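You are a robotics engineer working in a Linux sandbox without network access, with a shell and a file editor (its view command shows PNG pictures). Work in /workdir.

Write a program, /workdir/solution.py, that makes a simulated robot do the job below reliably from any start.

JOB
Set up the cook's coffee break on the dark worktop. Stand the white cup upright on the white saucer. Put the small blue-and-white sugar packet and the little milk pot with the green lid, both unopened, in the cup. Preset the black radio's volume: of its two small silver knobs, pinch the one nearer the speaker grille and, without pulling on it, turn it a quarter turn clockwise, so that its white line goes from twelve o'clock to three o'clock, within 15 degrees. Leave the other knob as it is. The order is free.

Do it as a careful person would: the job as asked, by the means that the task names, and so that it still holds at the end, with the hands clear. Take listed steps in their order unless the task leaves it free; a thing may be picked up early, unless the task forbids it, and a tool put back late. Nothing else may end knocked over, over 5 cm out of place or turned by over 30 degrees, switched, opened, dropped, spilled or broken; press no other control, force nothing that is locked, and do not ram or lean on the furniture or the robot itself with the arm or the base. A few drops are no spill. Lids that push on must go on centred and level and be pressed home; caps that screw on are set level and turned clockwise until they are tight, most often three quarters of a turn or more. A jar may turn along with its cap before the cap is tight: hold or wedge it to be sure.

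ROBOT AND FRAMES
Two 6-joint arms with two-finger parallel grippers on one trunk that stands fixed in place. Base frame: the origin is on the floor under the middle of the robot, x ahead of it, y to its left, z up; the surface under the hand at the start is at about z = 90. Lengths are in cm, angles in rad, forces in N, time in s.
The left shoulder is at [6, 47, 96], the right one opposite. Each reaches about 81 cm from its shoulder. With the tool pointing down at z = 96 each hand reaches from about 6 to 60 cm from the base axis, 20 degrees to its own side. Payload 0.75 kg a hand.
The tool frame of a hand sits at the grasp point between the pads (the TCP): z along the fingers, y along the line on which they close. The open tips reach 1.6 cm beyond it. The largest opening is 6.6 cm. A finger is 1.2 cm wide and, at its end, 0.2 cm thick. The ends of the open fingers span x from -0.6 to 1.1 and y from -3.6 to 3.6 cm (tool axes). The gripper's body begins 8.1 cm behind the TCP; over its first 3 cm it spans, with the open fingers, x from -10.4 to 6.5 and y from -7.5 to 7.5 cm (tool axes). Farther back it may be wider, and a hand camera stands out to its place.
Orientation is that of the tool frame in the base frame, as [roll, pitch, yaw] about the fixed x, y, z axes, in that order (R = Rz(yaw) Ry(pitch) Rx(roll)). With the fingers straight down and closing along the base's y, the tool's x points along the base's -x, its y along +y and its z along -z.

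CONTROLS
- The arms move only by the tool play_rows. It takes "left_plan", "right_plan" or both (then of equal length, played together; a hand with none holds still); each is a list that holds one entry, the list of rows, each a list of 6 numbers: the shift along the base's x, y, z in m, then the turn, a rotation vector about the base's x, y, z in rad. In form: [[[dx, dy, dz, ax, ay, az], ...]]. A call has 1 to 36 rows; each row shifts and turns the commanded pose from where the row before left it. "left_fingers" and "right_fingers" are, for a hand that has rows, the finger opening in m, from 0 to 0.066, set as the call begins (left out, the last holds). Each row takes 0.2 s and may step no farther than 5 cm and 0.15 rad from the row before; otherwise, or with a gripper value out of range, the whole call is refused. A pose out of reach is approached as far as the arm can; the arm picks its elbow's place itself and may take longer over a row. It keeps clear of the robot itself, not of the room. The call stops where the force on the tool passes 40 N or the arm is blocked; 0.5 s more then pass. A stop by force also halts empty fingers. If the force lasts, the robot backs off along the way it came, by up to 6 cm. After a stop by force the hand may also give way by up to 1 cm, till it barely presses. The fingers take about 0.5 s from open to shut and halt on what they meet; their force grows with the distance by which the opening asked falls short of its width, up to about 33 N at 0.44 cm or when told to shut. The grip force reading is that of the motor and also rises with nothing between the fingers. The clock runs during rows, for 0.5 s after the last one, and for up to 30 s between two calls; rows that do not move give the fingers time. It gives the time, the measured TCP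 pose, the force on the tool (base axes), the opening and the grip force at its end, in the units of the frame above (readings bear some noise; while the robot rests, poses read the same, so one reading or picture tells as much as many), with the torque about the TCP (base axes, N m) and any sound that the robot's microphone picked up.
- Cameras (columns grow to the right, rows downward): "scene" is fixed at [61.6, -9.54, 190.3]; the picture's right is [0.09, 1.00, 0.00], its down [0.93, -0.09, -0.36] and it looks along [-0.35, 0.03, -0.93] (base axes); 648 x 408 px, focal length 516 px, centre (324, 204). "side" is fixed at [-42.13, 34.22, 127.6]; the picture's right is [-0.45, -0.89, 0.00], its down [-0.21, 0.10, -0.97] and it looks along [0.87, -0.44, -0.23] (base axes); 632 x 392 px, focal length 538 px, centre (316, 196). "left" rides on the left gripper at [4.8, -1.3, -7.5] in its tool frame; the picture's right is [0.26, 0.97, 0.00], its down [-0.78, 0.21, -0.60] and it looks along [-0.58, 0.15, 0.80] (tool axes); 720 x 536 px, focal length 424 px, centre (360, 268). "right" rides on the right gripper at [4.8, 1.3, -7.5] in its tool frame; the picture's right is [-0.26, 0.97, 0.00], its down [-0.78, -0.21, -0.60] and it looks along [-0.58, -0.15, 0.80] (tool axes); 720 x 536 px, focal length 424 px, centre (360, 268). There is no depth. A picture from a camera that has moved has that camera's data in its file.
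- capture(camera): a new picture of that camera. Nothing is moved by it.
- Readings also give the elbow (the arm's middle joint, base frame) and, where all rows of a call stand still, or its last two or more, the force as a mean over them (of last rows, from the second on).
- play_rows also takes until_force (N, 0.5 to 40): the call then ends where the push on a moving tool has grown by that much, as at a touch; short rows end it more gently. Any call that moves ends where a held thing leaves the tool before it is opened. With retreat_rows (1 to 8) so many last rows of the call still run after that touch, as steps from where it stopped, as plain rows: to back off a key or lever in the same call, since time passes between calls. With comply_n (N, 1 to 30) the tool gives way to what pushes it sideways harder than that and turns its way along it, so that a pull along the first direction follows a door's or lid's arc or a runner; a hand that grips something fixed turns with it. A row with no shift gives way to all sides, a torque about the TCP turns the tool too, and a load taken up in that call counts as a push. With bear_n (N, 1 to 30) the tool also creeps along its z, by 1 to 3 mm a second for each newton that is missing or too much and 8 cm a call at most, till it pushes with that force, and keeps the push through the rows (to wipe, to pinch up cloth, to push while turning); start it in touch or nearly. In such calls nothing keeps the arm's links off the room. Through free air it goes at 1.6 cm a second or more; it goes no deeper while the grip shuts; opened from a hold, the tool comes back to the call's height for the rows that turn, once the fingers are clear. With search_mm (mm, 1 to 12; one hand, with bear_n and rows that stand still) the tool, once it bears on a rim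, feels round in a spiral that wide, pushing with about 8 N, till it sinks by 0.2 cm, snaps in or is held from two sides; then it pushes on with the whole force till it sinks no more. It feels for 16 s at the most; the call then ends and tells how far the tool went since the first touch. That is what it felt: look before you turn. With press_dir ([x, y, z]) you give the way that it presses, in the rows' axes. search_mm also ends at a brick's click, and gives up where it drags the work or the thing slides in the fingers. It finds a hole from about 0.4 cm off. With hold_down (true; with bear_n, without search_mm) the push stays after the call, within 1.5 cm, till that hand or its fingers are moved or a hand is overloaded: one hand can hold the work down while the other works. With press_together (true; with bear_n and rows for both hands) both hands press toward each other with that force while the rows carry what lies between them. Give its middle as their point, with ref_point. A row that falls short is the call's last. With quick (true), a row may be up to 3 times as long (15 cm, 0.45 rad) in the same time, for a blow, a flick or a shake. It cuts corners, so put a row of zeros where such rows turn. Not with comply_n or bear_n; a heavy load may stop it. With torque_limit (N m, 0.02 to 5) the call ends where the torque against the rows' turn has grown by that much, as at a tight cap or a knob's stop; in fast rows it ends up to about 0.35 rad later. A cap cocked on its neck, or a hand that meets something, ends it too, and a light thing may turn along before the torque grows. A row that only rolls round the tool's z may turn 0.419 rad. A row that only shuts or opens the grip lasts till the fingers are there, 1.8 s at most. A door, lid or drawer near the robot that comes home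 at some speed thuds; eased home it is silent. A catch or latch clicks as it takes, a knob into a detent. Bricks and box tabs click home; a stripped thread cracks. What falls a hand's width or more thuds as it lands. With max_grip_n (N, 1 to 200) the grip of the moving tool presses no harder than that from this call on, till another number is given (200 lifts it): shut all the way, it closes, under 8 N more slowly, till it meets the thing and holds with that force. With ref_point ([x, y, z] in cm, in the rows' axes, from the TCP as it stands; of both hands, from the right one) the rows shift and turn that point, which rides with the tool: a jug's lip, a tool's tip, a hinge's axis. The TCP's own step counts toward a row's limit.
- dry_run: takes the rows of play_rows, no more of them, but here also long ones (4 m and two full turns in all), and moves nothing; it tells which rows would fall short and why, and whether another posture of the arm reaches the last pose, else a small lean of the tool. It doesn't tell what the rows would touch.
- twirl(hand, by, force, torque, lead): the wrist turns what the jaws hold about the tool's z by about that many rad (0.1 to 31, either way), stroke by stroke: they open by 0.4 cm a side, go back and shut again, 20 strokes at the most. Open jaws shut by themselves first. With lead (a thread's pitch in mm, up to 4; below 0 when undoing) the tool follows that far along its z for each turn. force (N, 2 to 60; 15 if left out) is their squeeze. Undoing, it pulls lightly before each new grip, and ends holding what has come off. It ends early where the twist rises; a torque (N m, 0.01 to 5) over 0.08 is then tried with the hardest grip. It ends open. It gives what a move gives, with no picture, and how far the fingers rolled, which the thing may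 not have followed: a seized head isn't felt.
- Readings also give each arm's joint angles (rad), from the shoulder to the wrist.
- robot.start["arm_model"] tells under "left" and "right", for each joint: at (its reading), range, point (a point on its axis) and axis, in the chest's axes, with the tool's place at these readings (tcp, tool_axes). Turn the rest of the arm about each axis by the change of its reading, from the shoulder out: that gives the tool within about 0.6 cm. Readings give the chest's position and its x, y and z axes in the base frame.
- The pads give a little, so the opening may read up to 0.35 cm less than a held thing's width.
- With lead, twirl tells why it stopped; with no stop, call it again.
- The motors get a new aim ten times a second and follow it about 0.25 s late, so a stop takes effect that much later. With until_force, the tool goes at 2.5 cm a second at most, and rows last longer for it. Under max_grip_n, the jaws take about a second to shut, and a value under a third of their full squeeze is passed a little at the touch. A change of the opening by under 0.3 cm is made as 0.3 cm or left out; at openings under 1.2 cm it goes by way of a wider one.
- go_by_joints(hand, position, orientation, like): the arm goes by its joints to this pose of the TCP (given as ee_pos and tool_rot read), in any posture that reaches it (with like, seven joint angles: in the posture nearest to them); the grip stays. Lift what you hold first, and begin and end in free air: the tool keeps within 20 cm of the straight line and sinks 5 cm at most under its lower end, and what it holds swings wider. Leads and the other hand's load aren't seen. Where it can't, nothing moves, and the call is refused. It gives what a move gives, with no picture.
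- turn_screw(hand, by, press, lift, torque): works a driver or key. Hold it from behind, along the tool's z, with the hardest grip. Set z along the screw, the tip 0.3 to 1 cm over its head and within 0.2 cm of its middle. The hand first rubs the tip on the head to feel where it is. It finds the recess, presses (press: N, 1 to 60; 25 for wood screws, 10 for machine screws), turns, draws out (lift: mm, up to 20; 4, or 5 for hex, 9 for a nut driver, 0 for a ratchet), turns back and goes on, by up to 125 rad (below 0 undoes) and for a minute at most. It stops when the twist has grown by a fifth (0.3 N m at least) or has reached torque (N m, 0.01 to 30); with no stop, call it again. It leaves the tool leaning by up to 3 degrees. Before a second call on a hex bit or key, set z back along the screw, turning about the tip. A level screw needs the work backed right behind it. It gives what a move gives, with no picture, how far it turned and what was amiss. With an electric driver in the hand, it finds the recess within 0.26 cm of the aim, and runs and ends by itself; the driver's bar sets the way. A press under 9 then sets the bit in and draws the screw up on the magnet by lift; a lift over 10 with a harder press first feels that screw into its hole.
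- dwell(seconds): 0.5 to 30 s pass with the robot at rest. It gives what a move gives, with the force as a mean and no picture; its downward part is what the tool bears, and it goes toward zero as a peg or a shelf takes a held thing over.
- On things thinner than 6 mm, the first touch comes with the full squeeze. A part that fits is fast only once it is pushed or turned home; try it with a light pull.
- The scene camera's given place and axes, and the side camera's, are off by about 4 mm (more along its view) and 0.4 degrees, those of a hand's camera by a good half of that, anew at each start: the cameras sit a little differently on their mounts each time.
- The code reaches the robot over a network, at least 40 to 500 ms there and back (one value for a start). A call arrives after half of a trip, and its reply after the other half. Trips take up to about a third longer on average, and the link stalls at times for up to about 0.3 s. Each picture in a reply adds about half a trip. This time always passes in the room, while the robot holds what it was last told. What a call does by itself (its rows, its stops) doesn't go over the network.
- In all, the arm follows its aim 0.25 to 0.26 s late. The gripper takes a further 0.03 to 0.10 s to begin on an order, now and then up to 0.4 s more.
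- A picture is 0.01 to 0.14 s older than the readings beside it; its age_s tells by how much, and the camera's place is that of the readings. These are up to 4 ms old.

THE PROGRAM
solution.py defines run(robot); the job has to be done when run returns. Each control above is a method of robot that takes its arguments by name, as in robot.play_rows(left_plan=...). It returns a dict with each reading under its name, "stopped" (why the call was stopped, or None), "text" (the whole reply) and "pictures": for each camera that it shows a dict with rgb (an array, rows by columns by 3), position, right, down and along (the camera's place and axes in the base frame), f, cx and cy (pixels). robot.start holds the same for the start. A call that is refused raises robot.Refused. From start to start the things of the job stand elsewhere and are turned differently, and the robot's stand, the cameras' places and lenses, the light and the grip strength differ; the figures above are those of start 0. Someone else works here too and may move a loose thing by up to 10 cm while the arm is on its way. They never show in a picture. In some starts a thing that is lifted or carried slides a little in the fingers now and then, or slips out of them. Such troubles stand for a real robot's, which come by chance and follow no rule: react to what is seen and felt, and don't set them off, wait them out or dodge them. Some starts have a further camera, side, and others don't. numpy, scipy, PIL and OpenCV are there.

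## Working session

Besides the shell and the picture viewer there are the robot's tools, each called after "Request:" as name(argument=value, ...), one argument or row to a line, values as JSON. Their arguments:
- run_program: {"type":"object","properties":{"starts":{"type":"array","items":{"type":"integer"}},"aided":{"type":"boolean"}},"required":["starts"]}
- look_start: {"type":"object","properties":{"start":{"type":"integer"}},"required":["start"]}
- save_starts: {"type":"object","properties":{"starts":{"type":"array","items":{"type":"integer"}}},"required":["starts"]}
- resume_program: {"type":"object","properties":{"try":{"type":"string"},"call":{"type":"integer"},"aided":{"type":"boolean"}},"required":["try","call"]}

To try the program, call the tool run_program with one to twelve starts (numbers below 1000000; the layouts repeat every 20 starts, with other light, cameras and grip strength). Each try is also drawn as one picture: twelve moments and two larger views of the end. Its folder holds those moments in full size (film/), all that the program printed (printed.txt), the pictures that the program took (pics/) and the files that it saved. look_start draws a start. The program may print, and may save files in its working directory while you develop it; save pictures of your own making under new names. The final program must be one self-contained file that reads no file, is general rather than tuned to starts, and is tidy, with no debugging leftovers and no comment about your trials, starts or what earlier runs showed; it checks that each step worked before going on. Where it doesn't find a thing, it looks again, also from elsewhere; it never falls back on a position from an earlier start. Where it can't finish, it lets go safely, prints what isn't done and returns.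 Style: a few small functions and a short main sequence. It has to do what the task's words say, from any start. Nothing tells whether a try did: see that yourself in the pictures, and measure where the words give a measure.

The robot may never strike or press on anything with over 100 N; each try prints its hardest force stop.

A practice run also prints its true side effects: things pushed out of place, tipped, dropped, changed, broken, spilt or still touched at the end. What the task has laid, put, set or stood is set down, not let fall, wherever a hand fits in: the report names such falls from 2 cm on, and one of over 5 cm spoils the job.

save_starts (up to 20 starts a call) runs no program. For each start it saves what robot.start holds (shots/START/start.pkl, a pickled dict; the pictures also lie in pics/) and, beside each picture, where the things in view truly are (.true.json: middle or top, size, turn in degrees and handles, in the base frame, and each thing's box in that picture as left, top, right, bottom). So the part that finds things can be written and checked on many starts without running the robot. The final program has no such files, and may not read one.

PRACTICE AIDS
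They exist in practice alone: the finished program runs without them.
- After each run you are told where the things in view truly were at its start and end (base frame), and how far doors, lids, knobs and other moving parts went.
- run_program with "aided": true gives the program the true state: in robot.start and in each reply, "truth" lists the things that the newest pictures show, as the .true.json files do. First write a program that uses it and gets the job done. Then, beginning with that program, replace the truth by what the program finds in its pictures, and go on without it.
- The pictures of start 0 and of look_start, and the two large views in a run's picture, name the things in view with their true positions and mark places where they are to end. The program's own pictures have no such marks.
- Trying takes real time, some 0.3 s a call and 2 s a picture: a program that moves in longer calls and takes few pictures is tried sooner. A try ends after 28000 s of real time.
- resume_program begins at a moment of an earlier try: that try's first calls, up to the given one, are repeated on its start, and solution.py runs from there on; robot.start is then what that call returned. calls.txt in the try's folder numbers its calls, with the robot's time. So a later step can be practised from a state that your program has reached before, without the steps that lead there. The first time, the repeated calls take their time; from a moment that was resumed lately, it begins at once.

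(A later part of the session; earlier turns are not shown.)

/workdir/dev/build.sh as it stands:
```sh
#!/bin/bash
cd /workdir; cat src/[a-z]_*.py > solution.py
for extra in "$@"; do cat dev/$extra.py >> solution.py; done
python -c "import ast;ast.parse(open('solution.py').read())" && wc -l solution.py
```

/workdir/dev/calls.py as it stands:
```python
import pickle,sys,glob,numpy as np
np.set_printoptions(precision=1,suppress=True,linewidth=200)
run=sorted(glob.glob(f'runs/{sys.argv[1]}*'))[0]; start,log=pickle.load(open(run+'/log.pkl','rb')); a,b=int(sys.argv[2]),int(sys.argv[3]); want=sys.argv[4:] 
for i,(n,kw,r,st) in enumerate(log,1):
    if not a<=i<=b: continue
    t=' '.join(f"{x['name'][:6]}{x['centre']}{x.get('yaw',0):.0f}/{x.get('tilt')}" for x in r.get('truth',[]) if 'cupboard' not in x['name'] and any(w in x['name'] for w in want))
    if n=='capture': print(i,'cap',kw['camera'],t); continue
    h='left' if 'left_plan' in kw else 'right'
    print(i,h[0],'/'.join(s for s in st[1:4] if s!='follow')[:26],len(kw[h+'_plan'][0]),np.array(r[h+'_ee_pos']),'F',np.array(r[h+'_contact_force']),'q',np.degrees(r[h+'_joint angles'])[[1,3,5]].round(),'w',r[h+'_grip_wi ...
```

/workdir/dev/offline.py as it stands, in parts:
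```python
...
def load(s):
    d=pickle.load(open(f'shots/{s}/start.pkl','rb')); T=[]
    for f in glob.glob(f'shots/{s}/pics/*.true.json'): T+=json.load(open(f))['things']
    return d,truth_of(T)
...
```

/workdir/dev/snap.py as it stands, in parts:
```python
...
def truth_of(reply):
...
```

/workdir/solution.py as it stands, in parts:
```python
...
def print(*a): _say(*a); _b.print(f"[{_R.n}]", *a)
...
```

Request:
run_program(
  starts=[54,55,56,57,58,59,60,61,62,63,64,66],
  aided=true,
)

```text
start 54: the program ran to its end; ended at 420 s after 156 calls; force stops 0; side effects: none; picture: runs/020_start54/film.png
truly, at the start (base frame, cm): coffee cup middle [40.3, 12.8, 93.3], turned -3.0 degrees; saucer by the waffle iron middle [41.9, -21.2, 90.9], turned 139.0 degrees; sugar cube pack middle [32.8, 3.9, 90.6], turned -127.0 degrees; milk portion middle [49.9, 9.2, 90.8], turned 98.0 degrees; radio volume knob middle [54.1, -0.2, 95.6], turned to 0.0 degrees (shut 0.0, open 270.0); radio tuning knob middle [54.1, -4.9, 95.6], turned to 0.0 degrees (shut 0.0, open 270.0); radio middle [59.2, 5.0, 99.6], turned -90.0 degrees; radio cord middle [61.3, -12.4, 91.3]
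truly, at the end (base frame, cm): coffee cup middle [43.7, -21.2, 94.1], turned 6.0 degrees; saucer by the waffle iron middle [41.9, -21.2, 90.9], turned 139.0 degrees; sugar cube pack middle [41.9, -21.3, 92.0], turned -47.0 degrees; milk portion middle [42.2, -21.8, 93.4], turned -129.0 degrees; radio volume knob middle [54.1, -0.2, 95.6], turned to 90.3 degrees (shut 0.0, open 270.0); kettle switch middle [57.9, -36.0, 93.8], turned to 0.0 degrees (shut 0.0, open 14.0); kettle lid middle [68.9, -37.3, 111.5], turned to -0.0 degrees (shut 0.0, open 82.0)
truly, parts that move: radio volume knob turns from 0 (shut) to 270 (open) degrees: 0 at the start, 0 to 90.3 on the way, 90.3 at the end; radio tuning knob turns from 0 (shut) to 270 (open) degrees: 0 at the start, 0 to 0 on the way, 0 at the end; kettle switch turns from 0 (shut) to 14 (open) degrees: 0 at the start, 0 to 0 on the way, 0 at the end; far cupboard right drawer slides from 0 (shut) to 390 (open) mm: 0 at the start, 0 to 0 on the way, 0 at the end; kettle lid turns from 0 (shut) to 82 (open) degrees: -0 at the start, -0 to -0 on the way, -0 at the end; far cupboard left drawer slides from 0 (shut) to 390 (open) mm: 0 at the start, 0 to 0 on the way, 0 at the end
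[156] The coffee break is set up.

start 55: the program ran to its end; ended at 257 s after 114 calls; force stops 0; side effects: none; picture: runs/020_start55/film.png
truly, at the start (base frame, cm): coffee cup middle [38.7, 5.1, 93.3], turned 131.0 degrees; saucer by the waffle iron middle [39.8, -25.6, 90.9], turned 58.0 degrees; sugar cube pack middle [33.1, -6.2, 90.6], turned 34.0 degrees; milk portion middle [46.1, -8.8, 90.8], turned -142.0 degrees; radio volume knob middle [54.1, -10.2, 95.6], turned to 0.0 degrees (shut 0.0, open 270.0); radio tuning knob middle [54.1, -14.9, 95.6], turned to 0.0 degrees (shut 0.0, open 270.0); radio middle [59.2, -5.0, 99.6], turned -90.0 degrees; radio cord middle [61.3, -22.4, 91.3]
truly, at the end (base frame, cm): coffee cup middle [39.3, -24.0, 94.1], turned 124.0 degrees; saucer by the waffle iron middle [39.8, -25.6, 90.9], turned 58.0 degrees; sugar cube pack middle [40.5, -25.0, 92.0], turned 62.0 degrees; milk portion middle [40.8, -24.8, 93.4], turned -135.0 degrees; radio volume knob middle [54.1, -10.2, 95.6], turned to 90.7 degrees (shut 0.0, open 270.0); kettle switch middle [57.9, -46.0, 93.8], turned to 0.0 degrees (shut 0.0, open 14.0); far cupboard right drawer middle [46.0, -44.1, 76.4], slid to 0.0 (shut 0.0, open 39.0); kettle lid middle [68.9, -47.4, 111.5], turned to -0.0 degrees (shut 0.0, open 82.0); kettle middle [67.2, -49.6, 101.4], turned -125.0 degrees
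truly, parts that move: radio volume knob turns from 0 (shut) to 270 (open) degrees: 0 at the start, 0 to 90.7 on the way, 90.7 at the end; radio tuning knob turns from 0 (shut) to 270 (open) degrees: 0 at the start, 0 to 0 on the way, 0 at the end; kettle switch turns from 0 (shut) to 14 (open) degrees: 0 at the start, 0 to 0 on the way, 0 at the end; far cupboard right drawer slides from 0 (shut) to 390 (open) mm: 0 at the start, 0 to 0 on the way, 0 at the end; kettle lid turns from 0 (shut) to 82 (open) degrees: -0 at the start, -0 to -0 on the way, -0 at the end; far cupboard left drawer slides from 0 (shut) to 390 (open) mm: 0 at the start, 0 to 0 on the way, 0 at the end
[114] The coffee break is set up.

start 56: the program ran to its end; ended at 271 s after 113 calls; force stops 0; side effects: none; picture: runs/020_start56/film.png
truly, at the start (base frame, cm): coffee cup middle [41.3, 1.2, 93.3], turned 58.0 degrees; saucer by the waffle iron middle [38.2, -33.2, 90.9], turned 81.0 degrees; sugar cube pack middle [30.8, -9.0, 90.6], turned -16.0 degrees; milk portion middle [40.3, -13.3, 90.8], turned -163.0 degrees; radio volume knob middle [54.1, -15.2, 95.6], turned to 0.0 degrees (shut 0.0, open 270.0); radio tuning knob middle [54.1, -19.9, 95.6], turned to 0.0 degrees (shut 0.0, open 270.0); radio middle [59.2, -10.0, 99.6], turned -90.0 degrees; radio cord middle [61.3, -27.4, 91.3]; kettle switch middle [57.9, -51.0, 93.8], turned to 0.0 degrees (shut 0.0, open 14.0)
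truly, at the end (base frame, cm): coffee cup middle [38.9, -31.7, 94.1], turned 62.0 degrees; saucer by the waffle iron middle [38.2, -33.2, 90.9], turned 81.0 degrees; sugar cube pack middle [38.5, -33.3, 92.0], turned 56.0 degrees; milk portion middle [38.1, -32.7, 93.4], turned -146.0 degrees; radio volume knob middle [54.1, -15.2, 95.6], turned to 89.5 degrees (shut 0.0, open 270.0); kettle switch middle [57.9, -51.0, 93.8], turned to 0.0 degrees (shut 0.0, open 14.0); far cupboard right drawer middle [46.0, -49.1, 76.4], slid to 0.0 (shut 0.0, open 39.0); radio tuning knob middle [54.1, -19.9, 95.6], turned to 0.0 degrees (shut 0.0, open 270.0); kettle lid middle [68.9, -52.3, 111.5], turned to -0.0 degrees (shut 0.0, open 82.0)
truly, parts that move: radio volume knob turns from 0 (shut) to 270 (open) degrees: 0 at the start, 0 to 89.5 on the way, 89.5 at the end; radio tuning knob turns from 0 (shut) to 270 (open) degrees: 0 at the start, 0 to 0 on the way, 0 at the end; kettle switch turns from 0 (shut) to 14 (open) degrees: 0 at the start, 0 to 0 on the way, 0 at the end; far cupboard right drawer slides from 0 (shut) to 390 (open) mm: 0 at the start, 0 to 0 on the way, 0 at the end; kettle lid turns from 0 (shut) to 82 (open) degrees: -0 at the start, -0 to -0 on the way, -0 at the end; far cupboard left drawer slides from 0 (shut) to 390 (open) mm: 0 at the start, 0 to 0 on the way, 0 at the end
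[113] The coffee break is set up.

start 57: the program ran to its end; ended at 368 s after 138 calls; force stops 0; side effects: none; picture: runs/020_start57/film.png
truly, at the start (base frame, cm): coffee cup middle [34.8, 3.9, 93.3], turned 64.0 degrees; saucer by the waffle iron middle [36.7, -33.2, 90.9], turned 97.0 degrees; sugar cube pack middle [35.8, -9.3, 90.6], turned -74.0 degrees; milk portion middle [46.6, -8.5, 90.8], turned -99.0 degrees; radio volume knob middle [54.1, -10.2, 95.6], turned to 0.0 degrees (shut 0.0, open 270.0); radio tuning knob middle [54.1, -14.9, 95.6], turned to 0.0 degrees (shut 0.0, open 270.0); radio middle [59.2, -5.0, 99.6], turned -90.0 degrees; radio cord middle [61.3, -22.4, 91.3]
truly, at the end (base frame, cm): coffee cup middle [38.1, -32.0, 94.1], turned 57.0 degrees; saucer by the waffle iron middle [36.7, -33.2, 90.9], turned 97.0 degrees; sugar cube pack middle [37.5, -33.2, 92.0], turned -135.0 degrees; milk portion middle [37.9, -32.6, 93.4], turned 16.0 degrees; radio volume knob middle [54.1, -10.2, 95.6], turned to 89.8 degrees (shut 0.0, open 270.0); kettle switch middle [57.9, -46.0, 93.8], turned to 0.0 degrees (shut 0.0, open 14.0); far cupboard right drawer middle [46.0, -44.1, 76.4], slid to 0.0 (shut 0.0, open 39.0); kettle lid middle [68.9, -47.3, 111.5], turned to -0.0 degrees (shut 0.0, open 82.0); kettle middle [67.2, -49.6, 101.4], turned -125.0 degrees
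truly, parts that move: radio volume knob turns from 0 (shut) to 270 (open) degrees: 0 at the start, 0 to 91.8 on the way, 89.8 at the end; radio tuning knob turns from 0 (shut) to 270 (open) degrees: 0 at the start, 0 to 0 on the way, 0 at the end; kettle switch turns from 0 (shut) to 14 (open) degrees: 0 at the start, 0 to 0 on the way, 0 at the end; far cupboard right drawer slides from 0 (shut) to 390 (open) mm: 0 at the start, 0 to 0 on the way, 0 at the end; kettle lid turns from 0 (shut) to 82 (open) degrees: -0 at the start, -0 to -0 on the way, -0 at the end; far cupboard left drawer slides from 0 (shut) to 390 (open) mm: 0 at the start, 0 to 0 on the way, 0 at the end
[40] Looking again, since the milk is not where it was
[138] The coffee break is set up.

start 58: the program ran to its end; ended at 251 s after 113 calls; force stops 0; side effects: none; picture: runs/020_start58/film.png
truly, at the start (base frame, cm): coffee cup middle [37.3, -3.7, 93.3], turned 150.0 degrees; saucer by the waffle iron middle [39.7, -35.2, 90.9], turned 172.0 degrees; sugar cube pack middle [37.4, -17.8, 90.6], turned 163.0 degrees; milk portion middle [47.2, -17.3, 90.8], turned -28.0 degrees; radio volume knob middle [59.1, -20.2, 95.6], turned to 0.0 degrees (shut 0.0, open 270.0); radio tuning knob middle [59.1, -24.9, 95.6], turned to 0.0 degrees (shut 0.0, open 270.0); radio middle [64.2, -15.0, 99.6], turned -90.0 degrees; radio cord middle [66.3, -32.4, 91.3]
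truly, at the end (base frame, cm): coffee cup middle [38.3, -34.4, 94.1], turned 151.0 degrees; saucer by the waffle iron middle [39.7, -35.2, 90.9], turned 172.0 degrees; sugar cube pack middle [40.0, -35.0, 92.0], turned -139.0 degrees; milk portion middle [39.8, -35.1, 93.4], turned -23.0 degrees; radio volume knob middle [59.1, -20.2, 95.6], turned to 90.2 degrees (shut 0.0, open 270.0); kettle switch middle [62.9, -56.0, 93.8], turned to 0.0 degrees (shut 0.0, open 14.0); radio tuning knob middle [59.1, -24.9, 95.6], turned to 0.0 degrees (shut 0.0, open 270.0); far cupboard right drawer middle [51.0, -54.1, 76.4], slid to 0.0 (shut 0.0, open 39.0)
truly, parts that move: radio volume knob turns from 0 (shut) to 270 (open) degrees: 0 at the start, 0 to 90.3 on the way, 90.2 at the end; radio tuning knob turns from 0 (shut) to 270 (open) degrees: 0 at the start, 0 to 0 on the way, 0 at the end; kettle switch turns from 0 (shut) to 14 (open) degrees: 0 at the start, 0 to 0 on the way, 0 at the end; far cupboard right drawer slides from 0 (shut) to 390 (open) mm: 0 at the start, 0 to 0 on the way, 0 at the end; far cupboard left drawer slides from 0 (shut) to 390 (open) mm: 0 at the start, 0 to 0 on the way, 0 at the end; kettle lid turns from 0 (shut) to 82 (open) degrees: -0 at the start, -0 to -0 on the way, -0 at the end
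[113] The coffee break is set up.

start 59: the program ran to its end; ended at 411 s after 165 calls; force stops 0; side effects: none; picture: runs/020_start59/film.png
truly, at the start (base frame, cm): coffee cup middle [44.8, 5.2, 93.3], turned 7.0 degrees; saucer by the waffle iron middle [32.5, -27.8, 90.9], turned 47.0 degrees; sugar cube pack middle [36.0, -9.4, 90.6], turned -103.0 degrees; milk portion middle [47.8, -6.5, 90.8], turned 98.0 degrees; radio volume knob middle [54.1, -10.2, 95.6], turned to 0.0 degrees (shut 0.0, open 270.0); radio tuning knob middle [54.1, -14.9, 95.6], turned to 0.0 degrees (shut 0.0, open 270.0); radio middle [59.2, -5.0, 99.6], turned -90.0 degrees; radio cord middle [61.3, -22.4, 91.3]; far cupboard left drawer middle [46.0, 14.5, 76.4], slid to 0.0 (shut 0.0, open 39.0); kettle switch middle [57.9, -46.0, 93.8], turned to 0.0 degrees (shut 0.0, open 14.0)
truly, at the end (base frame, cm): coffee cup middle [34.3, -27.1, 94.1], turned 7.0 degrees; saucer by the waffle iron middle [32.5, -27.8, 90.9], turned 47.0 degrees; sugar cube pack middle [32.7, -27.4, 92.0], turned -42.0 degrees; milk portion middle [32.1, -26.5, 93.4], turned 109.0 degrees; radio volume knob middle [54.1, -10.2, 95.6], turned to 90.6 degrees (shut 0.0, open 270.0); kettle switch middle [57.9, -46.0, 93.8], turned to 0.0 degrees (shut 0.0, open 14.0); far cupboard right drawer middle [46.0, -44.1, 76.4], slid to 0.0 (shut 0.0, open 39.0); kettle lid middle [68.9, -47.4, 111.5], turned to -0.0 degrees (shut 0.0, open 82.0); kettle middle [67.2, -49.6, 101.4], turned -125.0 degrees
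truly, parts that move: radio volume knob turns from 0 (shut) to 270 (open) degrees: 0 at the start, 0 to 90.6 on the way, 90.6 at the end; radio tuning knob turns from 0 (shut) to 270 (open) degrees: 0 at the start, 0 to 0 on the way, 0 at the end; far cupboard left drawer slides from 0 (shut) to 390 (open) mm: 0 at the start, 0 to 0 on the way, 0 at the end; kettle switch turns from 0 (shut) to 14 (open) degrees: 0 at the start, 0 to 0 on the way, 0 at the end; far cupboard right drawer slides from 0 (shut) to 390 (open) mm: 0 at the start, 0 to 0 on the way, 0 at the end; kettle lid turns from 0 (shut) to 82 (open) degrees: -0 at the start, -0 to -0 on the way, -0 at the end
[165] The coffee break is set up.

start 60: the program ran to its end; ended at 323 s after 143 calls; force stops 0; side effects: none; picture: runs/020_start60/film.png
truly, at the start (base frame, cm): coffee cup middle [44.5, 24.3, 93.3], turned -11.0 degrees; saucer by the waffle iron middle [43.2, -10.3, 90.9], turned 46.0 degrees; sugar cube pack middle [30.6, 20.2, 90.6], turned -15.0 degrees; milk portion middle [47.5, 13.2, 90.8], turned 127.0 degrees; radio volume knob middle [54.1, 9.8, 95.6], turned to 0.0 degrees (shut 0.0, open 270.0); radio middle [59.2, 15.0, 99.6], turned -90.0 degrees; radio tuning knob middle [54.1, 5.1, 95.6], turned to 0.0 degrees (shut 0.0, open 270.0); kettle switch middle [57.9, -26.0, 93.8], turned to 0.0 degrees (shut 0.0, open 14.0); kettle lid middle [68.9, -27.3, 111.5], turned to -0.0 degrees (shut 0.0, open 82.0); far cupboard left drawer middle [46.0, 34.5, 76.4], slid to 0.0 (shut 0.0, open 39.0)
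truly, at the end (base frame, cm): coffee cup middle [45.1, -10.2, 94.1], turned -28.0 degrees; saucer by the waffle iron middle [43.2, -10.3, 90.9], turned 46.0 degrees; sugar cube pack middle [43.8, -9.2, 92.0], turned -85.0 degrees; milk portion middle [44.3, -9.3, 93.4], turned -133.0 degrees; radio volume knob middle [54.1, 9.8, 95.6], turned to 89.7 degrees (shut 0.0, open 270.0); kettle switch middle [57.9, -26.0, 93.8], turned to 0.0 degrees (shut 0.0, open 14.0); far cupboard left drawer middle [46.0, 34.5, 76.4], slid to 0.0 (shut 0.0, open 39.0)
truly, parts that move: radio volume knob turns from 0 (shut) to 270 (open) degrees: 0 at the start, 0 to 89.7 on the way, 89.7 at the end; radio tuning knob turns from 0 (shut) to 270 (open) degrees: 0 at the start, 0 to 0 on the way, 0 at the end; kettle switch turns from 0 (shut) to 14 (open) degrees: 0 at the start, 0 to 0 on the way, 0 at the end; kettle lid turns from 0 (shut) to 82 (open) degrees: -0 at the start, -0 to -0 on the way, -0 at the end; far cupboard left drawer slides from 0 (shut) to 390 (open) mm: 0 at the start, 0 to 0 on the way, 0 at the end; far cupboard right drawer slides from 0 (shut) to 390 (open) mm: 0 at the start, 0 to 0 on the way, 0 at the end
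[143] The coffee break is set up.

start 61: the program ran to its end; ended at 450 s after 191 calls; force stops 0; side effects: none; picture: runs/020_start61/film.png
truly, at the start (base frame, cm): coffee cup middle [32.8, 8.2, 93.3], turned -26.0 degrees; saucer by the waffle iron middle [42.2, -19.5, 90.9], turned 173.0 degrees; sugar cube pack middle [39.1, -4.7, 90.6], turned -137.0 degrees; milk portion middle [46.3, 7.5, 90.8], turned 24.0 degrees; radio volume knob middle [54.1, -5.2, 95.6], turned to 0.0 degrees (shut 0.0, open 270.0); radio tuning knob middle [54.1, -9.9, 95.6], turned to 0.0 degrees (shut 0.0, open 270.0); radio middle [59.2, 0.0, 99.6], turned -90.0 degrees; radio cord middle [61.3, -17.4, 91.3]; far cupboard left drawer middle [46.0, 19.5, 76.4], slid to 0.0 (shut 0.0, open 39.0)
truly, at the end (base frame, cm): coffee cup middle [44.1, -19.7, 94.1], turned -35.0 degrees; saucer by the waffle iron middle [42.2, -19.5, 90.9], turned 173.0 degrees; sugar cube pack middle [42.7, -18.8, 92.0], turned -156.0 degrees; milk portion middle [42.8, -19.1, 93.4], turned 35.0 degrees; radio volume knob middle [54.1, -5.2, 95.6], turned to 90.5 degrees (shut 0.0, open 270.0); kettle switch middle [57.9, -41.0, 93.8], turned to 0.0 degrees (shut 0.0, open 14.0); far cupboard right drawer middle [46.0, -39.1, 76.4], slid to 0.0 (shut 0.0, open 39.0); kettle lid middle [68.9, -42.4, 111.5], turned to -0.0 degrees (shut 0.0, open 82.0)
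truly, parts that move: radio volume knob turns from 0 (shut) to 270 (open) degrees: 0 at the start, 0 to 90.5 on the way, 90.5 at the end; radio tuning knob turns from 0 (shut) to 270 (open) degrees: 0 at the start, 0 to 0 on the way, 0 at the end; far cupboard left drawer slides from 0 (shut) to 390 (open) mm: 0 at the start, 0 to 0 on the way, 0 at the end; kettle switch turns from 0 (shut) to 14 (open) degrees: 0 at the start, 0 to 0 on the way, 0 at the end; far cupboard right drawer slides from 0 (shut) to 390 (open) mm: 0 at the start, 0 to 0 on the way, 0 at the end; kettle lid turns from 0 (shut) to 82 (open) degrees: -0 at the start, -0 to -0 on the way, -0 at the end
[35] Looking again, since the cup is not where it was
[98] Looking again, since what the hand held has slipped out
[191] The coffee break is set up.

start 62: the program ran to its end; ended at 273 s after 119 calls; force stops 0; side effects: none; picture: runs/020_start62/film.png
truly, at the start (base frame, cm): coffee cup middle [31.2, -5.6, 93.3], turned 61.0 degrees; saucer by the waffle iron middle [35.9, -39.3, 90.9], turned 9.0 degrees; sugar cube pack middle [33.8, -16.7, 90.6], turned -126.0 degrees; milk portion middle [45.0, -10.2, 90.8], turned 156.0 degrees; radio volume knob middle [54.1, -20.2, 95.6], turned to 0.0 degrees (shut 0.0, open 270.0); radio tuning knob middle [54.1, -24.9, 95.6], turned to 0.0 degrees (shut 0.0, open 270.0); kettle switch middle [57.9, -56.0, 93.8], turned to 0.0 degrees (shut 0.0, open 14.0); radio cord middle [61.3, -32.4, 91.3]; radio middle [59.2, -15.0, 99.6], turned -90.0 degrees; kettle middle [67.2, -59.6, 101.4], turned -125.0 degrees; radio plug middle [70.0, -37.0, 92.1], turned -89.0 degrees; far cupboard right drawer middle [46.0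, -54.1, 76.4], slid to 0.0 (shut 0.0, open 39.0); kettle base middle [69.0, -57.0, 91.1], turned -125.0 degrees
truly, at the end (base frame, cm): coffee cup middle [36.5, -38.2, 94.1], turned 67.0 degrees; saucer by the waffle iron middle [35.9, -39.3, 90.9], turned 9.0 degrees; sugar cube pack middle [36.0, -39.8, 92.0], turned -121.0 degrees; milk portion middle [35.7, -40.2, 93.4], turned 155.0 degrees; radio volume knob middle [54.2, -20.2, 95.6], turned to 89.9 degrees (shut 0.0, open 270.0); kettle switch middle [57.9, -56.0, 93.8], turned to 0.0 degrees (shut 0.0, open 14.0); radio tuning knob middle [54.2, -24.9, 95.6], turned to 0.0 degrees (shut 0.0, open 270.0); far cupboard right drawer middle [46.0, -54.1, 76.4], slid to 0.0 (shut 0.0, open 39.0); radio cord middle [61.3, -32.4, 91.3]
truly, parts that move: radio volume knob turns from 0 (shut) to 270 (open) degrees: 0 at the start, 0 to 89.9 on the way, 89.9 at the end; radio tuning knob turns from 0 (shut) to 270 (open) degrees: 0 at the start, 0 to 0 on the way, 0 at the end; kettle switch turns from 0 (shut) to 14 (open) degrees: 0 at the start, 0 to 0 on the way, 0 at the end; far cupboard right drawer slides from 0 (shut) to 390 (open) mm: 0 at the start, 0 to 0 on the way, 0 at the end; far cupboard left drawer slides from 0 (shut) to 390 (open) mm: 0 at the start, 0 to 0 on the way, 0 at the end; kettle lid turns from 0 (shut) to 82 (open) degrees: -0 at the start, -0 to -0 on the way, -0 at the end
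[119] The coffee break is set up.

start 63: the program ran to its end; ended at 289 s after 122 calls; force stops 0; side effects: none; picture: runs/020_start63/film.png
truly, at the start (base frame, cm): coffee cup middle [44.1, 24.1, 93.3], turned 147.0 degrees; saucer by the waffle iron middle [34.6, -6.3, 90.9], turned -170.0 degrees; sugar cube pack middle [30.8, 11.8, 90.6], turned -132.0 degrees; milk portion middle [40.8, 13.9, 90.8], turned 86.0 degrees; radio volume knob middle [54.1, 9.8, 95.6], turned to 0.0 degrees (shut 0.0, open 270.0); radio middle [59.2, 15.0, 99.6], turned -90.0 degrees; radio tuning knob middle [54.1, 5.1, 95.6], turned to 0.0 degrees (shut 0.0, open 270.0); kettle switch middle [57.9, -26.0, 93.8], turned to 0.0 degrees (shut 0.0, open 14.0); kettle lid middle [68.9, -27.3, 111.5], turned to -0.0 degrees (shut 0.0, open 82.0)
truly, at the end (base frame, cm): coffee cup middle [33.8, -5.5, 94.1], turned 128.0 degrees; saucer by the waffle iron middle [34.6, -6.3, 90.9], turned -170.0 degrees; sugar cube pack middle [35.2, -6.5, 92.0], turned -166.0 degrees; milk portion middle [35.4, -6.7, 93.4], turned 9.0 degrees; radio volume knob middle [54.1, 9.8, 95.6], turned to 90.5 degrees (shut 0.0, open 270.0); kettle switch middle [57.9, -26.0, 93.8], turned to 0.0 degrees (shut 0.0, open 14.0)
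truly, parts that move: radio volume knob turns from 0 (shut) to 270 (open) degrees: 0 at the start, 0 to 90.5 on the way, 90.5 at the end; radio tuning knob turns from 0 (shut) to 270 (open) degrees: 0 at the start, 0 to 0 on the way, 0 at the end; kettle switch turns from 0 (shut) to 14 (open) degrees: 0 at the start, 0 to 0 on the way, 0 at the end; kettle lid turns from 0 (shut) to 82 (open) degrees: -0 at the start, -0 to -0 on the way, -0 at the end; far cupboard left drawer slides from 0 (shut) to 390 (open) mm: 0 at the start, 0 to 0 on the way, 0 at the end; far cupboard right drawer slides from 0 (shut) to 390 (open) mm: 0 at the start, 0 to 0 on the way, 0 at the end
[122] The coffee break is set up.

start 64: the program ran to its end; ended at 289 s after 120 calls; force stops 0; side effects: none; picture: runs/020_start64/film.png
truly, at the start (base frame, cm): coffee cup middle [43.6, 29.5, 93.3], turned 53.0 degrees; saucer by the waffle iron middle [40.4, -5.9, 90.9], turned -72.0 degrees; sugar cube pack middle [44.8, 17.1, 90.6], turned 83.0 degrees; milk portion middle [55.8, 19.5, 90.8], turned 102.0 degrees; radio volume knob middle [59.1, 14.8, 95.6], turned to 0.0 degrees (shut 0.0, open 270.0); radio middle [64.2, 20.0, 99.6], turned -90.0 degrees; radio tuning knob middle [59.1, 10.1, 95.6], turned to 0.0 degrees (shut 0.0, open 270.0); far cupboard left drawer middle [51.0, 39.5, 76.4], slid to 0.0 (shut 0.0, open 39.0)
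truly, at the end (base frame, cm): coffee cup middle [42.1, -6.1, 94.1], turned 9.0 degrees; saucer by the waffle iron middle [40.4, -5.9, 90.9], turned -72.0 degrees; sugar cube pack middle [40.3, -6.1, 92.0], turned -67.0 degrees; milk portion middle [41.0, -7.2, 93.4], turned -148.0 degrees; radio volume knob middle [59.2, 14.6, 95.6], turned to 89.8 degrees (shut 0.0, open 270.0)
truly, parts that move: radio volume knob turns from 0 (shut) to 270 (open) degrees: 0 at the start, 0 to 91.9 on the way, 89.8 at the end; radio tuning knob turns from 0 (shut) to 270 (open) degrees: 0 at the start, 0 to 0 on the way, 0 at the end; far cupboard left drawer slides from 0 (shut) to 390 (open) mm: 0 at the start, 0 to 0 on the way, 0 at the end; kettle switch turns from 0 (shut) to 14 (open) degrees: 0 at the start, 0 to 0 on the way, 0 at the end; kettle lid turns from 0 (shut) to 82 (open) degrees: -0 at the start, -0 to -0 on the way, -0 at the end; far cupboard right drawer slides from 0 (shut) to 390 (open) mm: 0 at the start, 0 to 0 on the way, 0 at the end
[120] The coffee break is set up.

start 66: the program ran to its end; ended at 337 s after 120 calls; force stops 0; side effects: none; picture: runs/020_start66/film.png
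truly, at the start (base frame, cm): coffee cup middle [39.0, 28.9, 93.3], turned 154.0 degrees; saucer by the waffle iron middle [36.0, -6.9, 90.9], turned -81.0 degrees; sugar cube pack middle [37.9, 18.6, 90.6], turned 174.0 degrees; milk portion middle [52.0, 19.5, 90.8], turned 72.0 degrees; radio volume knob middle [59.1, 14.8, 95.6], turned to 0.0 degrees (shut 0.0, open 270.0); radio middle [64.2, 20.0, 99.6], turned -90.0 degrees; far cupboard left drawer middle [51.0, 39.5, 76.4], slid to 0.0 (shut 0.0, open 39.0); radio tuning knob middle [59.1, 10.1, 95.6], turned to 0.0 degrees (shut 0.0, open 270.0)
truly, at the end (base frame, cm): coffee cup middle [35.1, -6.5, 94.1], turned 140.0 degrees; saucer by the waffle iron middle [36.0, -6.9, 90.9], turned -81.0 degrees; sugar cube pack middle [36.1, -7.6, 92.0], turned 141.0 degrees; milk portion middle [36.3, -7.7, 93.4], turned -145.0 degrees; radio volume knob middle [59.2, 14.7, 95.6], turned to 89.4 degrees (shut 0.0, open 270.0)
truly, parts that move: radio volume knob turns from 0 (shut) to 270 (open) degrees: 0 at the start, 0 to 89.4 on the way, 89.4 at the end; far cupboard left drawer slides from 0 (shut) to 390 (open) mm: 0 at the start, 0 to 0 on the way, 0 at the end; radio tuning knob turns from 0 (shut) to 270 (open) degrees: 0 at the start, 0 to 0 on the way, 0 at the end; kettle switch turns from 0 (shut) to 14 (open) degrees: 0 at the start, 0 to 0 on the way, 0 at the end; far cupboard right drawer slides from 0 (shut) to 390 (open) mm: 0 at the start, 0 to 0 on the way, 0 at the end; kettle lid turns from 0 (shut) to 82 (open) degrees: -0 at the start, -0 to -0 on the way, -0 at the end
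[120] The coffee break is set up.
```

```bash
cd /workdir; sed -n '/^\[8[0-9] /,/^\[10[0-2] /p' runs/020_start61/detail.txt | cut -c1-170; python dev/calls.py 020_start61 92 103 coffee milk sugar | cut -c1-220; grep -h "END cpu" runs/020*/detail.txt | tr '\n' ' '
```

```text
[81 194s] glide drop_in_cup: left off [ 0.04 -0.01 -0.04] at [ 31.   14.2 100.5]
[82 194s] look watch: left sau[ 42.9 -19.2  -1.7] cup[ 31.1  14.2 693.3]
[83 197s] glide drop_in_cup: left off [ 0.11  0.01 -0.12] at [31.1 14.2 96. ]
[84 199s] grip release: left 4.0 -> 3.92
[85 201s] glide release: left off [-0.11  0.13 -0.  ] at [ 31.1  14.2 102.8]
[86 203s] grip release: left 6.6 -> 6.58
[87 203s] look transfer: left sau[ 43.  -19.2  -1.6] cup[  31.    14.3 1049.3]
[87 203s] shows_in_cup put_in_cup: ('milk', np.True_)
[90 215s] look watch: right cup[  31.    14.3 1049.3]
[91 216s] grip take: right 2.6 -> 2.59
[92 219s] glide take: right off [ 0.2  -0.09  0.19] at [27.  12.8 99. ]
[93 219s] look watch: right cup[  31.    14.3 1049.7]
[94 221s] glide settle: right off [0.   0.01 0.21] at [27.5 14.7 96.1]
[95 223s] grip take: right 0.0 -> 0.32
[95 223s] take move_cup: ('right', 'cup', 36)
[96 226s] glide carry: right off [-0.12  0.12 -0.5 ] at [ 27.6  14.9 100.5]
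[97 229s] STOPPED stopped in row 7 (right hand): the held thing left the tool; the commanded pose is now the measured one in ['play', 'follow', 'carry', 'move_cup', 'stan
[97 229s] TEXT ['stopped in row 7 (right hand): the held thing left the tool; the commanded pose is now the measured one']
[98 230s] Looking again, since what the hand held has slipped out
[99 232s] grip release: right 1.0 -> 1.01
[100 235s] glide release: right off [ 0.1   0.16 -0.5 ] at [ 28.    7.5 106.1]
92 r glide/take 10 [27.6 11.6 98.5] F [ -7.9 -18.6  -2.9] q [34. 61. 52.] w 2.59 
93 cap right coffee[32.1, 13.3, 93.3]-29/0 sugar [30.5, 14.5, 91.2]-149/0 milk p[30.3, 14.9, 92.6]26/0
94 r glide/settle 10 [28.  13.7 95.7] F [ -8.1 -23.7  -3.3] q [40. 56. 52.] w 2.59 
95 r grip/take/move_cup 3 [28.  13.7 95.8] F [ -9.  -26.2   0.1] q [40. 56. 52.] w 0.32 
96 r glide/carry 15 [27.9 13.8 99.3] F [-10.6 -26.8  -9.4] q [41. 47. 60.] w 0.32 
97 r carry/move_cup 36 [29.4 10.4 99.8] F [ -8.2 -19.2  -7.4] q [33. 61. 54.] w 0.0 STOP
98 r check_grip/move_cup/stand_ 6 [29.4 10.4 99.8] F [-5.1 -9.1 -3.1] q [33. 60. 54.] w 0.0 
99 r grip/release/let_go 3 [29.4 10.5 99.9] F [0.8 2.5 0.6] q [33. 61. 54.] w 1.01 
100 r glide/release 11 [ 28.4   6.6 105. ] F [ 8.2 21.3  4. ] q [23. 66. 58.] w 1.01 
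101 r grip/release/let_go 3 [ 28.4   6.5 105. ] F [10.  22.3  5.4] q [23. 67. 58.] w 6.58 
102 r travel/park 27 [ 24.8 -47.2 112.8] F [ 9.8 -1.5  5.8] q [-29. 104. 108.] w 6.58 
103 cap scene coffee[30.6, 13.6, 93.3]-18/0 sugar [29.3, 14.4, 91.2]-138/0 milk p[29.6, 13.9, 92.6]51/0
[156 420s] END cpu 68 [114 257s] END cpu 15 [113 271s] END cpu 14 [138 368s] END cpu 38 [113 251s] END cpu 18 [165 411s] END cpu 142 [143 323s] END cpu 28 [191 450s] END cpu 51 [119 273s] END cpu 16 [122 289s] END cpu 17 [120 289s] END cpu 18 [120 337s] END cpu 18 
```

View /workdir/runs/020_start61/film.png

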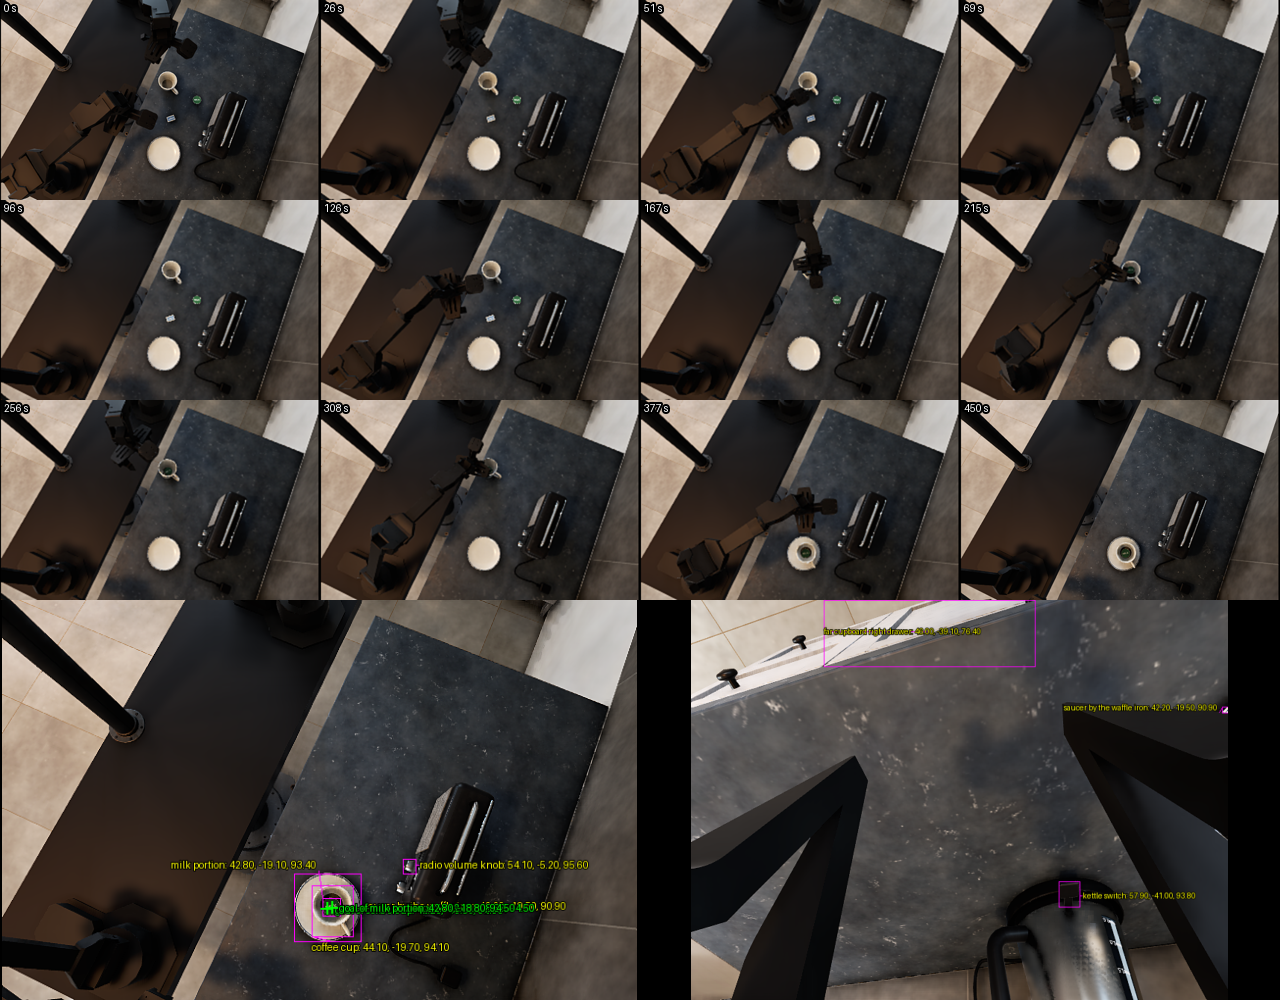

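```bash
cd /workdir; dev/build.sh; awk 'length>120{print FILENAME":"FNR": "length}' src/*.py; python - <<'EOF'
import ast,re,collections
src=open('solution.py').read(); tree=ast.parse(src)
words=collections.Counter(re.findall(r'[A-Za-z_]\w*',src))
defs=[]
for n in ast.walk(tree):
    if isinstance(n,(ast.FunctionDef,ast.ClassDef)): defs.append(n.name)
for n in tree.body:
    if isinstance(n,ast.Assign):
        for t in n.targets: defs+= [x.id for x in ast.walk(t) if isinstance(x,ast.Name)]
print('used once only:',[d for d in defs if words[d]<2])
for f in ast.walk(tree):
    if isinstance(f,ast.FunctionDef):
        st={x.id for x in ast.walk(f) if isinstance(x,ast.Name) and isinstance(x.ctx,ast.Store)}|{a.arg for a in f.args.args}
        ld={x.id for x in ast.walk(f) if isinstance(x,ast.Name) and isinstance(x.ctx,ast.Load)}
        u=st-ld-{'_','self'}
        if u: print('unused in',f.name,u)
L=sorted(((f.end_lineno-f.lineno+1,f.name) for f in ast.walk(tree) if isinstance(f,ast.FunctionDef)),reverse=True)
print(len(L),L[:10])
EOF
grep -n -i -E "start [0-9]|trial|run [0-9]|debug|truth" solution.py
```

```text
1136 solution.py
src/b_vision.py:345: 130
used once only: []
102 [(24, 'follow'), (23, 'travel'), (22, 'survey'), (22, 'look'), (21, 'stroke_knob'), (20, 'locate'), (18, 'plan_carry'), (18, 'edges'), (16, 'transfer'), (15, 'move_cup')]
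805:    plans, trial = [(-np.inf, None, None)], copy.copy(scene)
809:            trial.state = scene.state.copy()
810:            trial.state[SLOT["cup"]] = to_values(spot @ carry[3])
811:            plans.append((next_score(trial) + 0.5 * carry[0], spot, carry))
986:        better, spot, carrying = plan_stopover(scene, lambda trial: plan(trial)[0])
1010:    arm, grasp, width, drop = prepare(scene, lambda trial: plan_transfer(trial, name))
1078:        move_cup(scene, *prepare(scene, lambda trial: plan_carry(trial, seat())), seat)
```

```bash
cd /workdir; grep -H -E "left the tool|slipped" runs/01[1-5]*/detail.txt runs/020*/detail.txt | grep -v TEXT | cut -c1-200; n=$(grep -m1 "left the tool" runs/015_start22/detail.txt | sed 's/^\[\([0-9]*\).*/\1/'); python dev/calls.py 015_start22 $((n-4)) $((n+7)) coffee | cut -c1-170; cat dev/cupgrip.py | head -30; python dev/cupgrip.py runs/020* 2>&1 | cut -c1-200
```

```text
runs/015_start22/detail.txt:[88 198s] STOPPED stopped in row 11 (right hand): the held thing left the tool; the commanded pose is now the measured one in ['play', 'follow', 'carry', 'move_cup', 'stand
runs/015_start22/detail.txt:[89 200s] Looking again, since what the hand held has slipped out
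runs/020_start61/detail.txt:[97 229s] STOPPED stopped in row 7 (right hand): the held thing left the tool; the commanded pose is now the measured one in ['play', 'follow', 'carry', 'move_cup', 'stand_
runs/020_start61/detail.txt:[98 230s] Looking again, since what the hand held has slipped out
84 r glide/settle 10 [33.5 -9.6 96.2] F [1.4 0.  6.4] q [22. 79. 79.] w 2.42 
85 r glide/settle 5 [33.4 -9.5 95.9] F [-2.8 -4.7  3.8] q [23. 79. 79.] w 2.42 
86 r grip/take/move_cup 3 [33.4 -9.4 95.8] F [-0.5 -0.1  7. ] q [23. 79. 79.] w 0.39 
87 r glide/carry 15 [33.5 -9.6 99.4] F [ 5.9  6.3 -7.3] q [22. 73. 86.] w 0.39 
88 r carry/move_cup 34 [ 35.  -18.3 100.1] F [-4.3 -3.1 -2.4] q [11. 87. 84.] w 0.0 STOP
89 r check_grip/move_cup/stand_ 6 [ 35.  -18.3 100.1] F [-2.8 -2.8 -3.1] q [11. 87. 84.] w 0.0 
90 r grip/release/let_go 3 [ 35.  -18.3 100.2] F [-4.1 -3.2 -2.8] q [11. 87. 84.] w 1.01 
91 r glide/release 11 [ 35.9 -19.1 106.8] F [-11.1  -7.8  -7.7] q [11. 74. 96.] w 1.01 
92 r grip/release/let_go 3 [ 35.9 -19.1 106.8] F [1.4 0.8 0.5] q [11. 74. 97.] w 6.59 
93 r travel/park 17 [ 25.9 -47.4 113. ] F [10.6  0.6  7. ] q [-28. 103. 105.] w 6.59 
94 cap scene coffee[33.6, -14.4, 93.3]69/0
95 l travel/look_at 30 [ 23.8  -3.  110.9] F [-4.6 18.9 -9.4] q [19. 59. 77.] w 6.59 
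import sys; sys.path.insert(0,'dev')
from snap import *
import re
for run in [r for p in sys.argv[1:] for r in sorted(glob.glob(f'runs/{p}*'))]:
    start,log=pickle.load(open(run+'/log.pkl','rb')); det=open(run+'/detail.txt').read()
    Fmax=max((norm(r[h+'_contact_force']),i,round(np.degrees(r[h+'_joint angles'][3]))) for i,(n,kw,r,st) in enumerate(log,1) if n=='play_rows' for h in ('left','right') if h+'_plan' in kw)
    out=[]
    for m in re.finditer(r"\[(\d+) \d+s\] take move_cup: \('(\w+)', 'cup', (\d+)\)",det):
        n,h,tilt=int(m[1]),m[2],m[3]; w=[log[n-1][2][h+'_grip_width']]; cup=''
        for k in range(n,min(n+6,len(log))):
            if log[k][0]=='play_rows' and 'carry' in log[k][3]: w.append(log[k][2][h+'_grip_width'])
            if log[k][0]=='capture' and not cup:
                T=truth_of(log[k][2]); cup=f"z{T['cup'][2]:.1f} t{T['cup'][4]:.0f}" if 'cup' in T else ''
        out.append(f"{h[0]} tilt{tilt} w{w} {cup} q{np.degrees(log[n-1][2][h+'_joint angles'][3]):.0f}")
    print(run[5:],f'Fmax {Fmax[0]:.0f}@{Fmax[1]} q{Fmax[2]}',' | '.join(out))
```

```bash
cd /workdir; cat > dev/lastcup.py <<'EOF'
import sys; sys.path.insert(0,'dev')
from snap import *
for run in sorted(glob.glob(f'runs/{sys.argv[1]}*')):
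    start,log=pickle.load(open(run+'/log.pkl','rb')); T={}; inj=[(i,r['stopped']) for i,(n,kw,r,st) in enumerate(log,1) if r.get('stopped') and 'of cup' in r['stopped']]
    if not inj: continue
    for n,kw,r,st in log[:inj[0][0]+12]: T.update(truth_of(r))
    print(run[5:],inj,len(log),'cup',T['cup'],'saucer',T['saucer'][:2],'milk',T['milk'],'sugar',T['sugar'])
EOF
python dev/lastcup.py 018 | cut -c1-260
```

```text
018_start40 [(56, 'INJECTED slip of cup at row 11 of 21')] 992 cup [ 44.43  20.18  86.2  -10.    82.  ] saucer [ 43.2 -10.3] milk [ 47.5  13.2  90.  127.    0. ] sugar [ 38.2  22.   90.  -39.    0. ]
018_start41 [(59, 'INJECTED slip of cup at row 2 of 16')] 517 cup [ 31.43   9.26  90.   -37.     0.  ] saucer [ 42.2 -19.5] milk [46.3  7.5 90.  24.   0. ] sugar [  36.7    3.2   90.  -135.   180. ]
018_start42 [(214, 'INJECTED slip of cup at row 20 of 34')] 955 cup [ 34.75 -29.45  88.2   66.    21.  ] saucer [ 35.9 -39.3] milk [ 35.6 -12.3  90.  104.  180. ] sugar [ 34.5 -29.6  90.8 -98.   21. ]
018_start43 [(258, 'INJECTED slip of cup at row 21 of 33')] 1360 cup [ 41.3    5.19  86.2  145.    82.  ] saucer [34.6 -6.3] milk [ 41.4  12.   90.  -99.  180. ] sugar [ 40.6   4.6  90.6 146.   94. ]
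018_start44 [(96, 'INJECTED slip of cup at row 20 of 35')] 447 cup [42.72 10.89 86.2  -7.   82.  ] saucer [40.4 -5.9] milk [43.  12.2 90.4 90.   3. ] sugar [42.7  9.3 90.6 -7.  92. ]
018_start46 [(224, 'INJECTED slip of cup at row 17 of 36')] 505 cup [ 41.11   7.3   90.   125.     0.  ] saucer [36.  -6.9] milk [  49.9    2.4   89.  -153.    70. ] sugar [ 41.3   7.1  90.6 126.    0. ]
018_start47 [(92, 'INJECTED slip of cup at row 26 of 31')] 323 cup [ 39.78 -22.57  90.8   82.     0.  ] saucer [ 40.4 -24.3] milk [ 38.9 -22.2  92.6 147.    0. ] sugar [ 39.8 -22.4  91.4  50.    0. ]
018_start53 [(94, 'INJECTED slip of cup at row 6 of 29')] 477 cup [39.42 15.23 86.2   6.   82.  ] saucer [ 35.8 -14.1] milk [35.2 15.5 89.2 34.  70. ] sugar [ 39.7  13.9  90.4 -79.  177. ]
```

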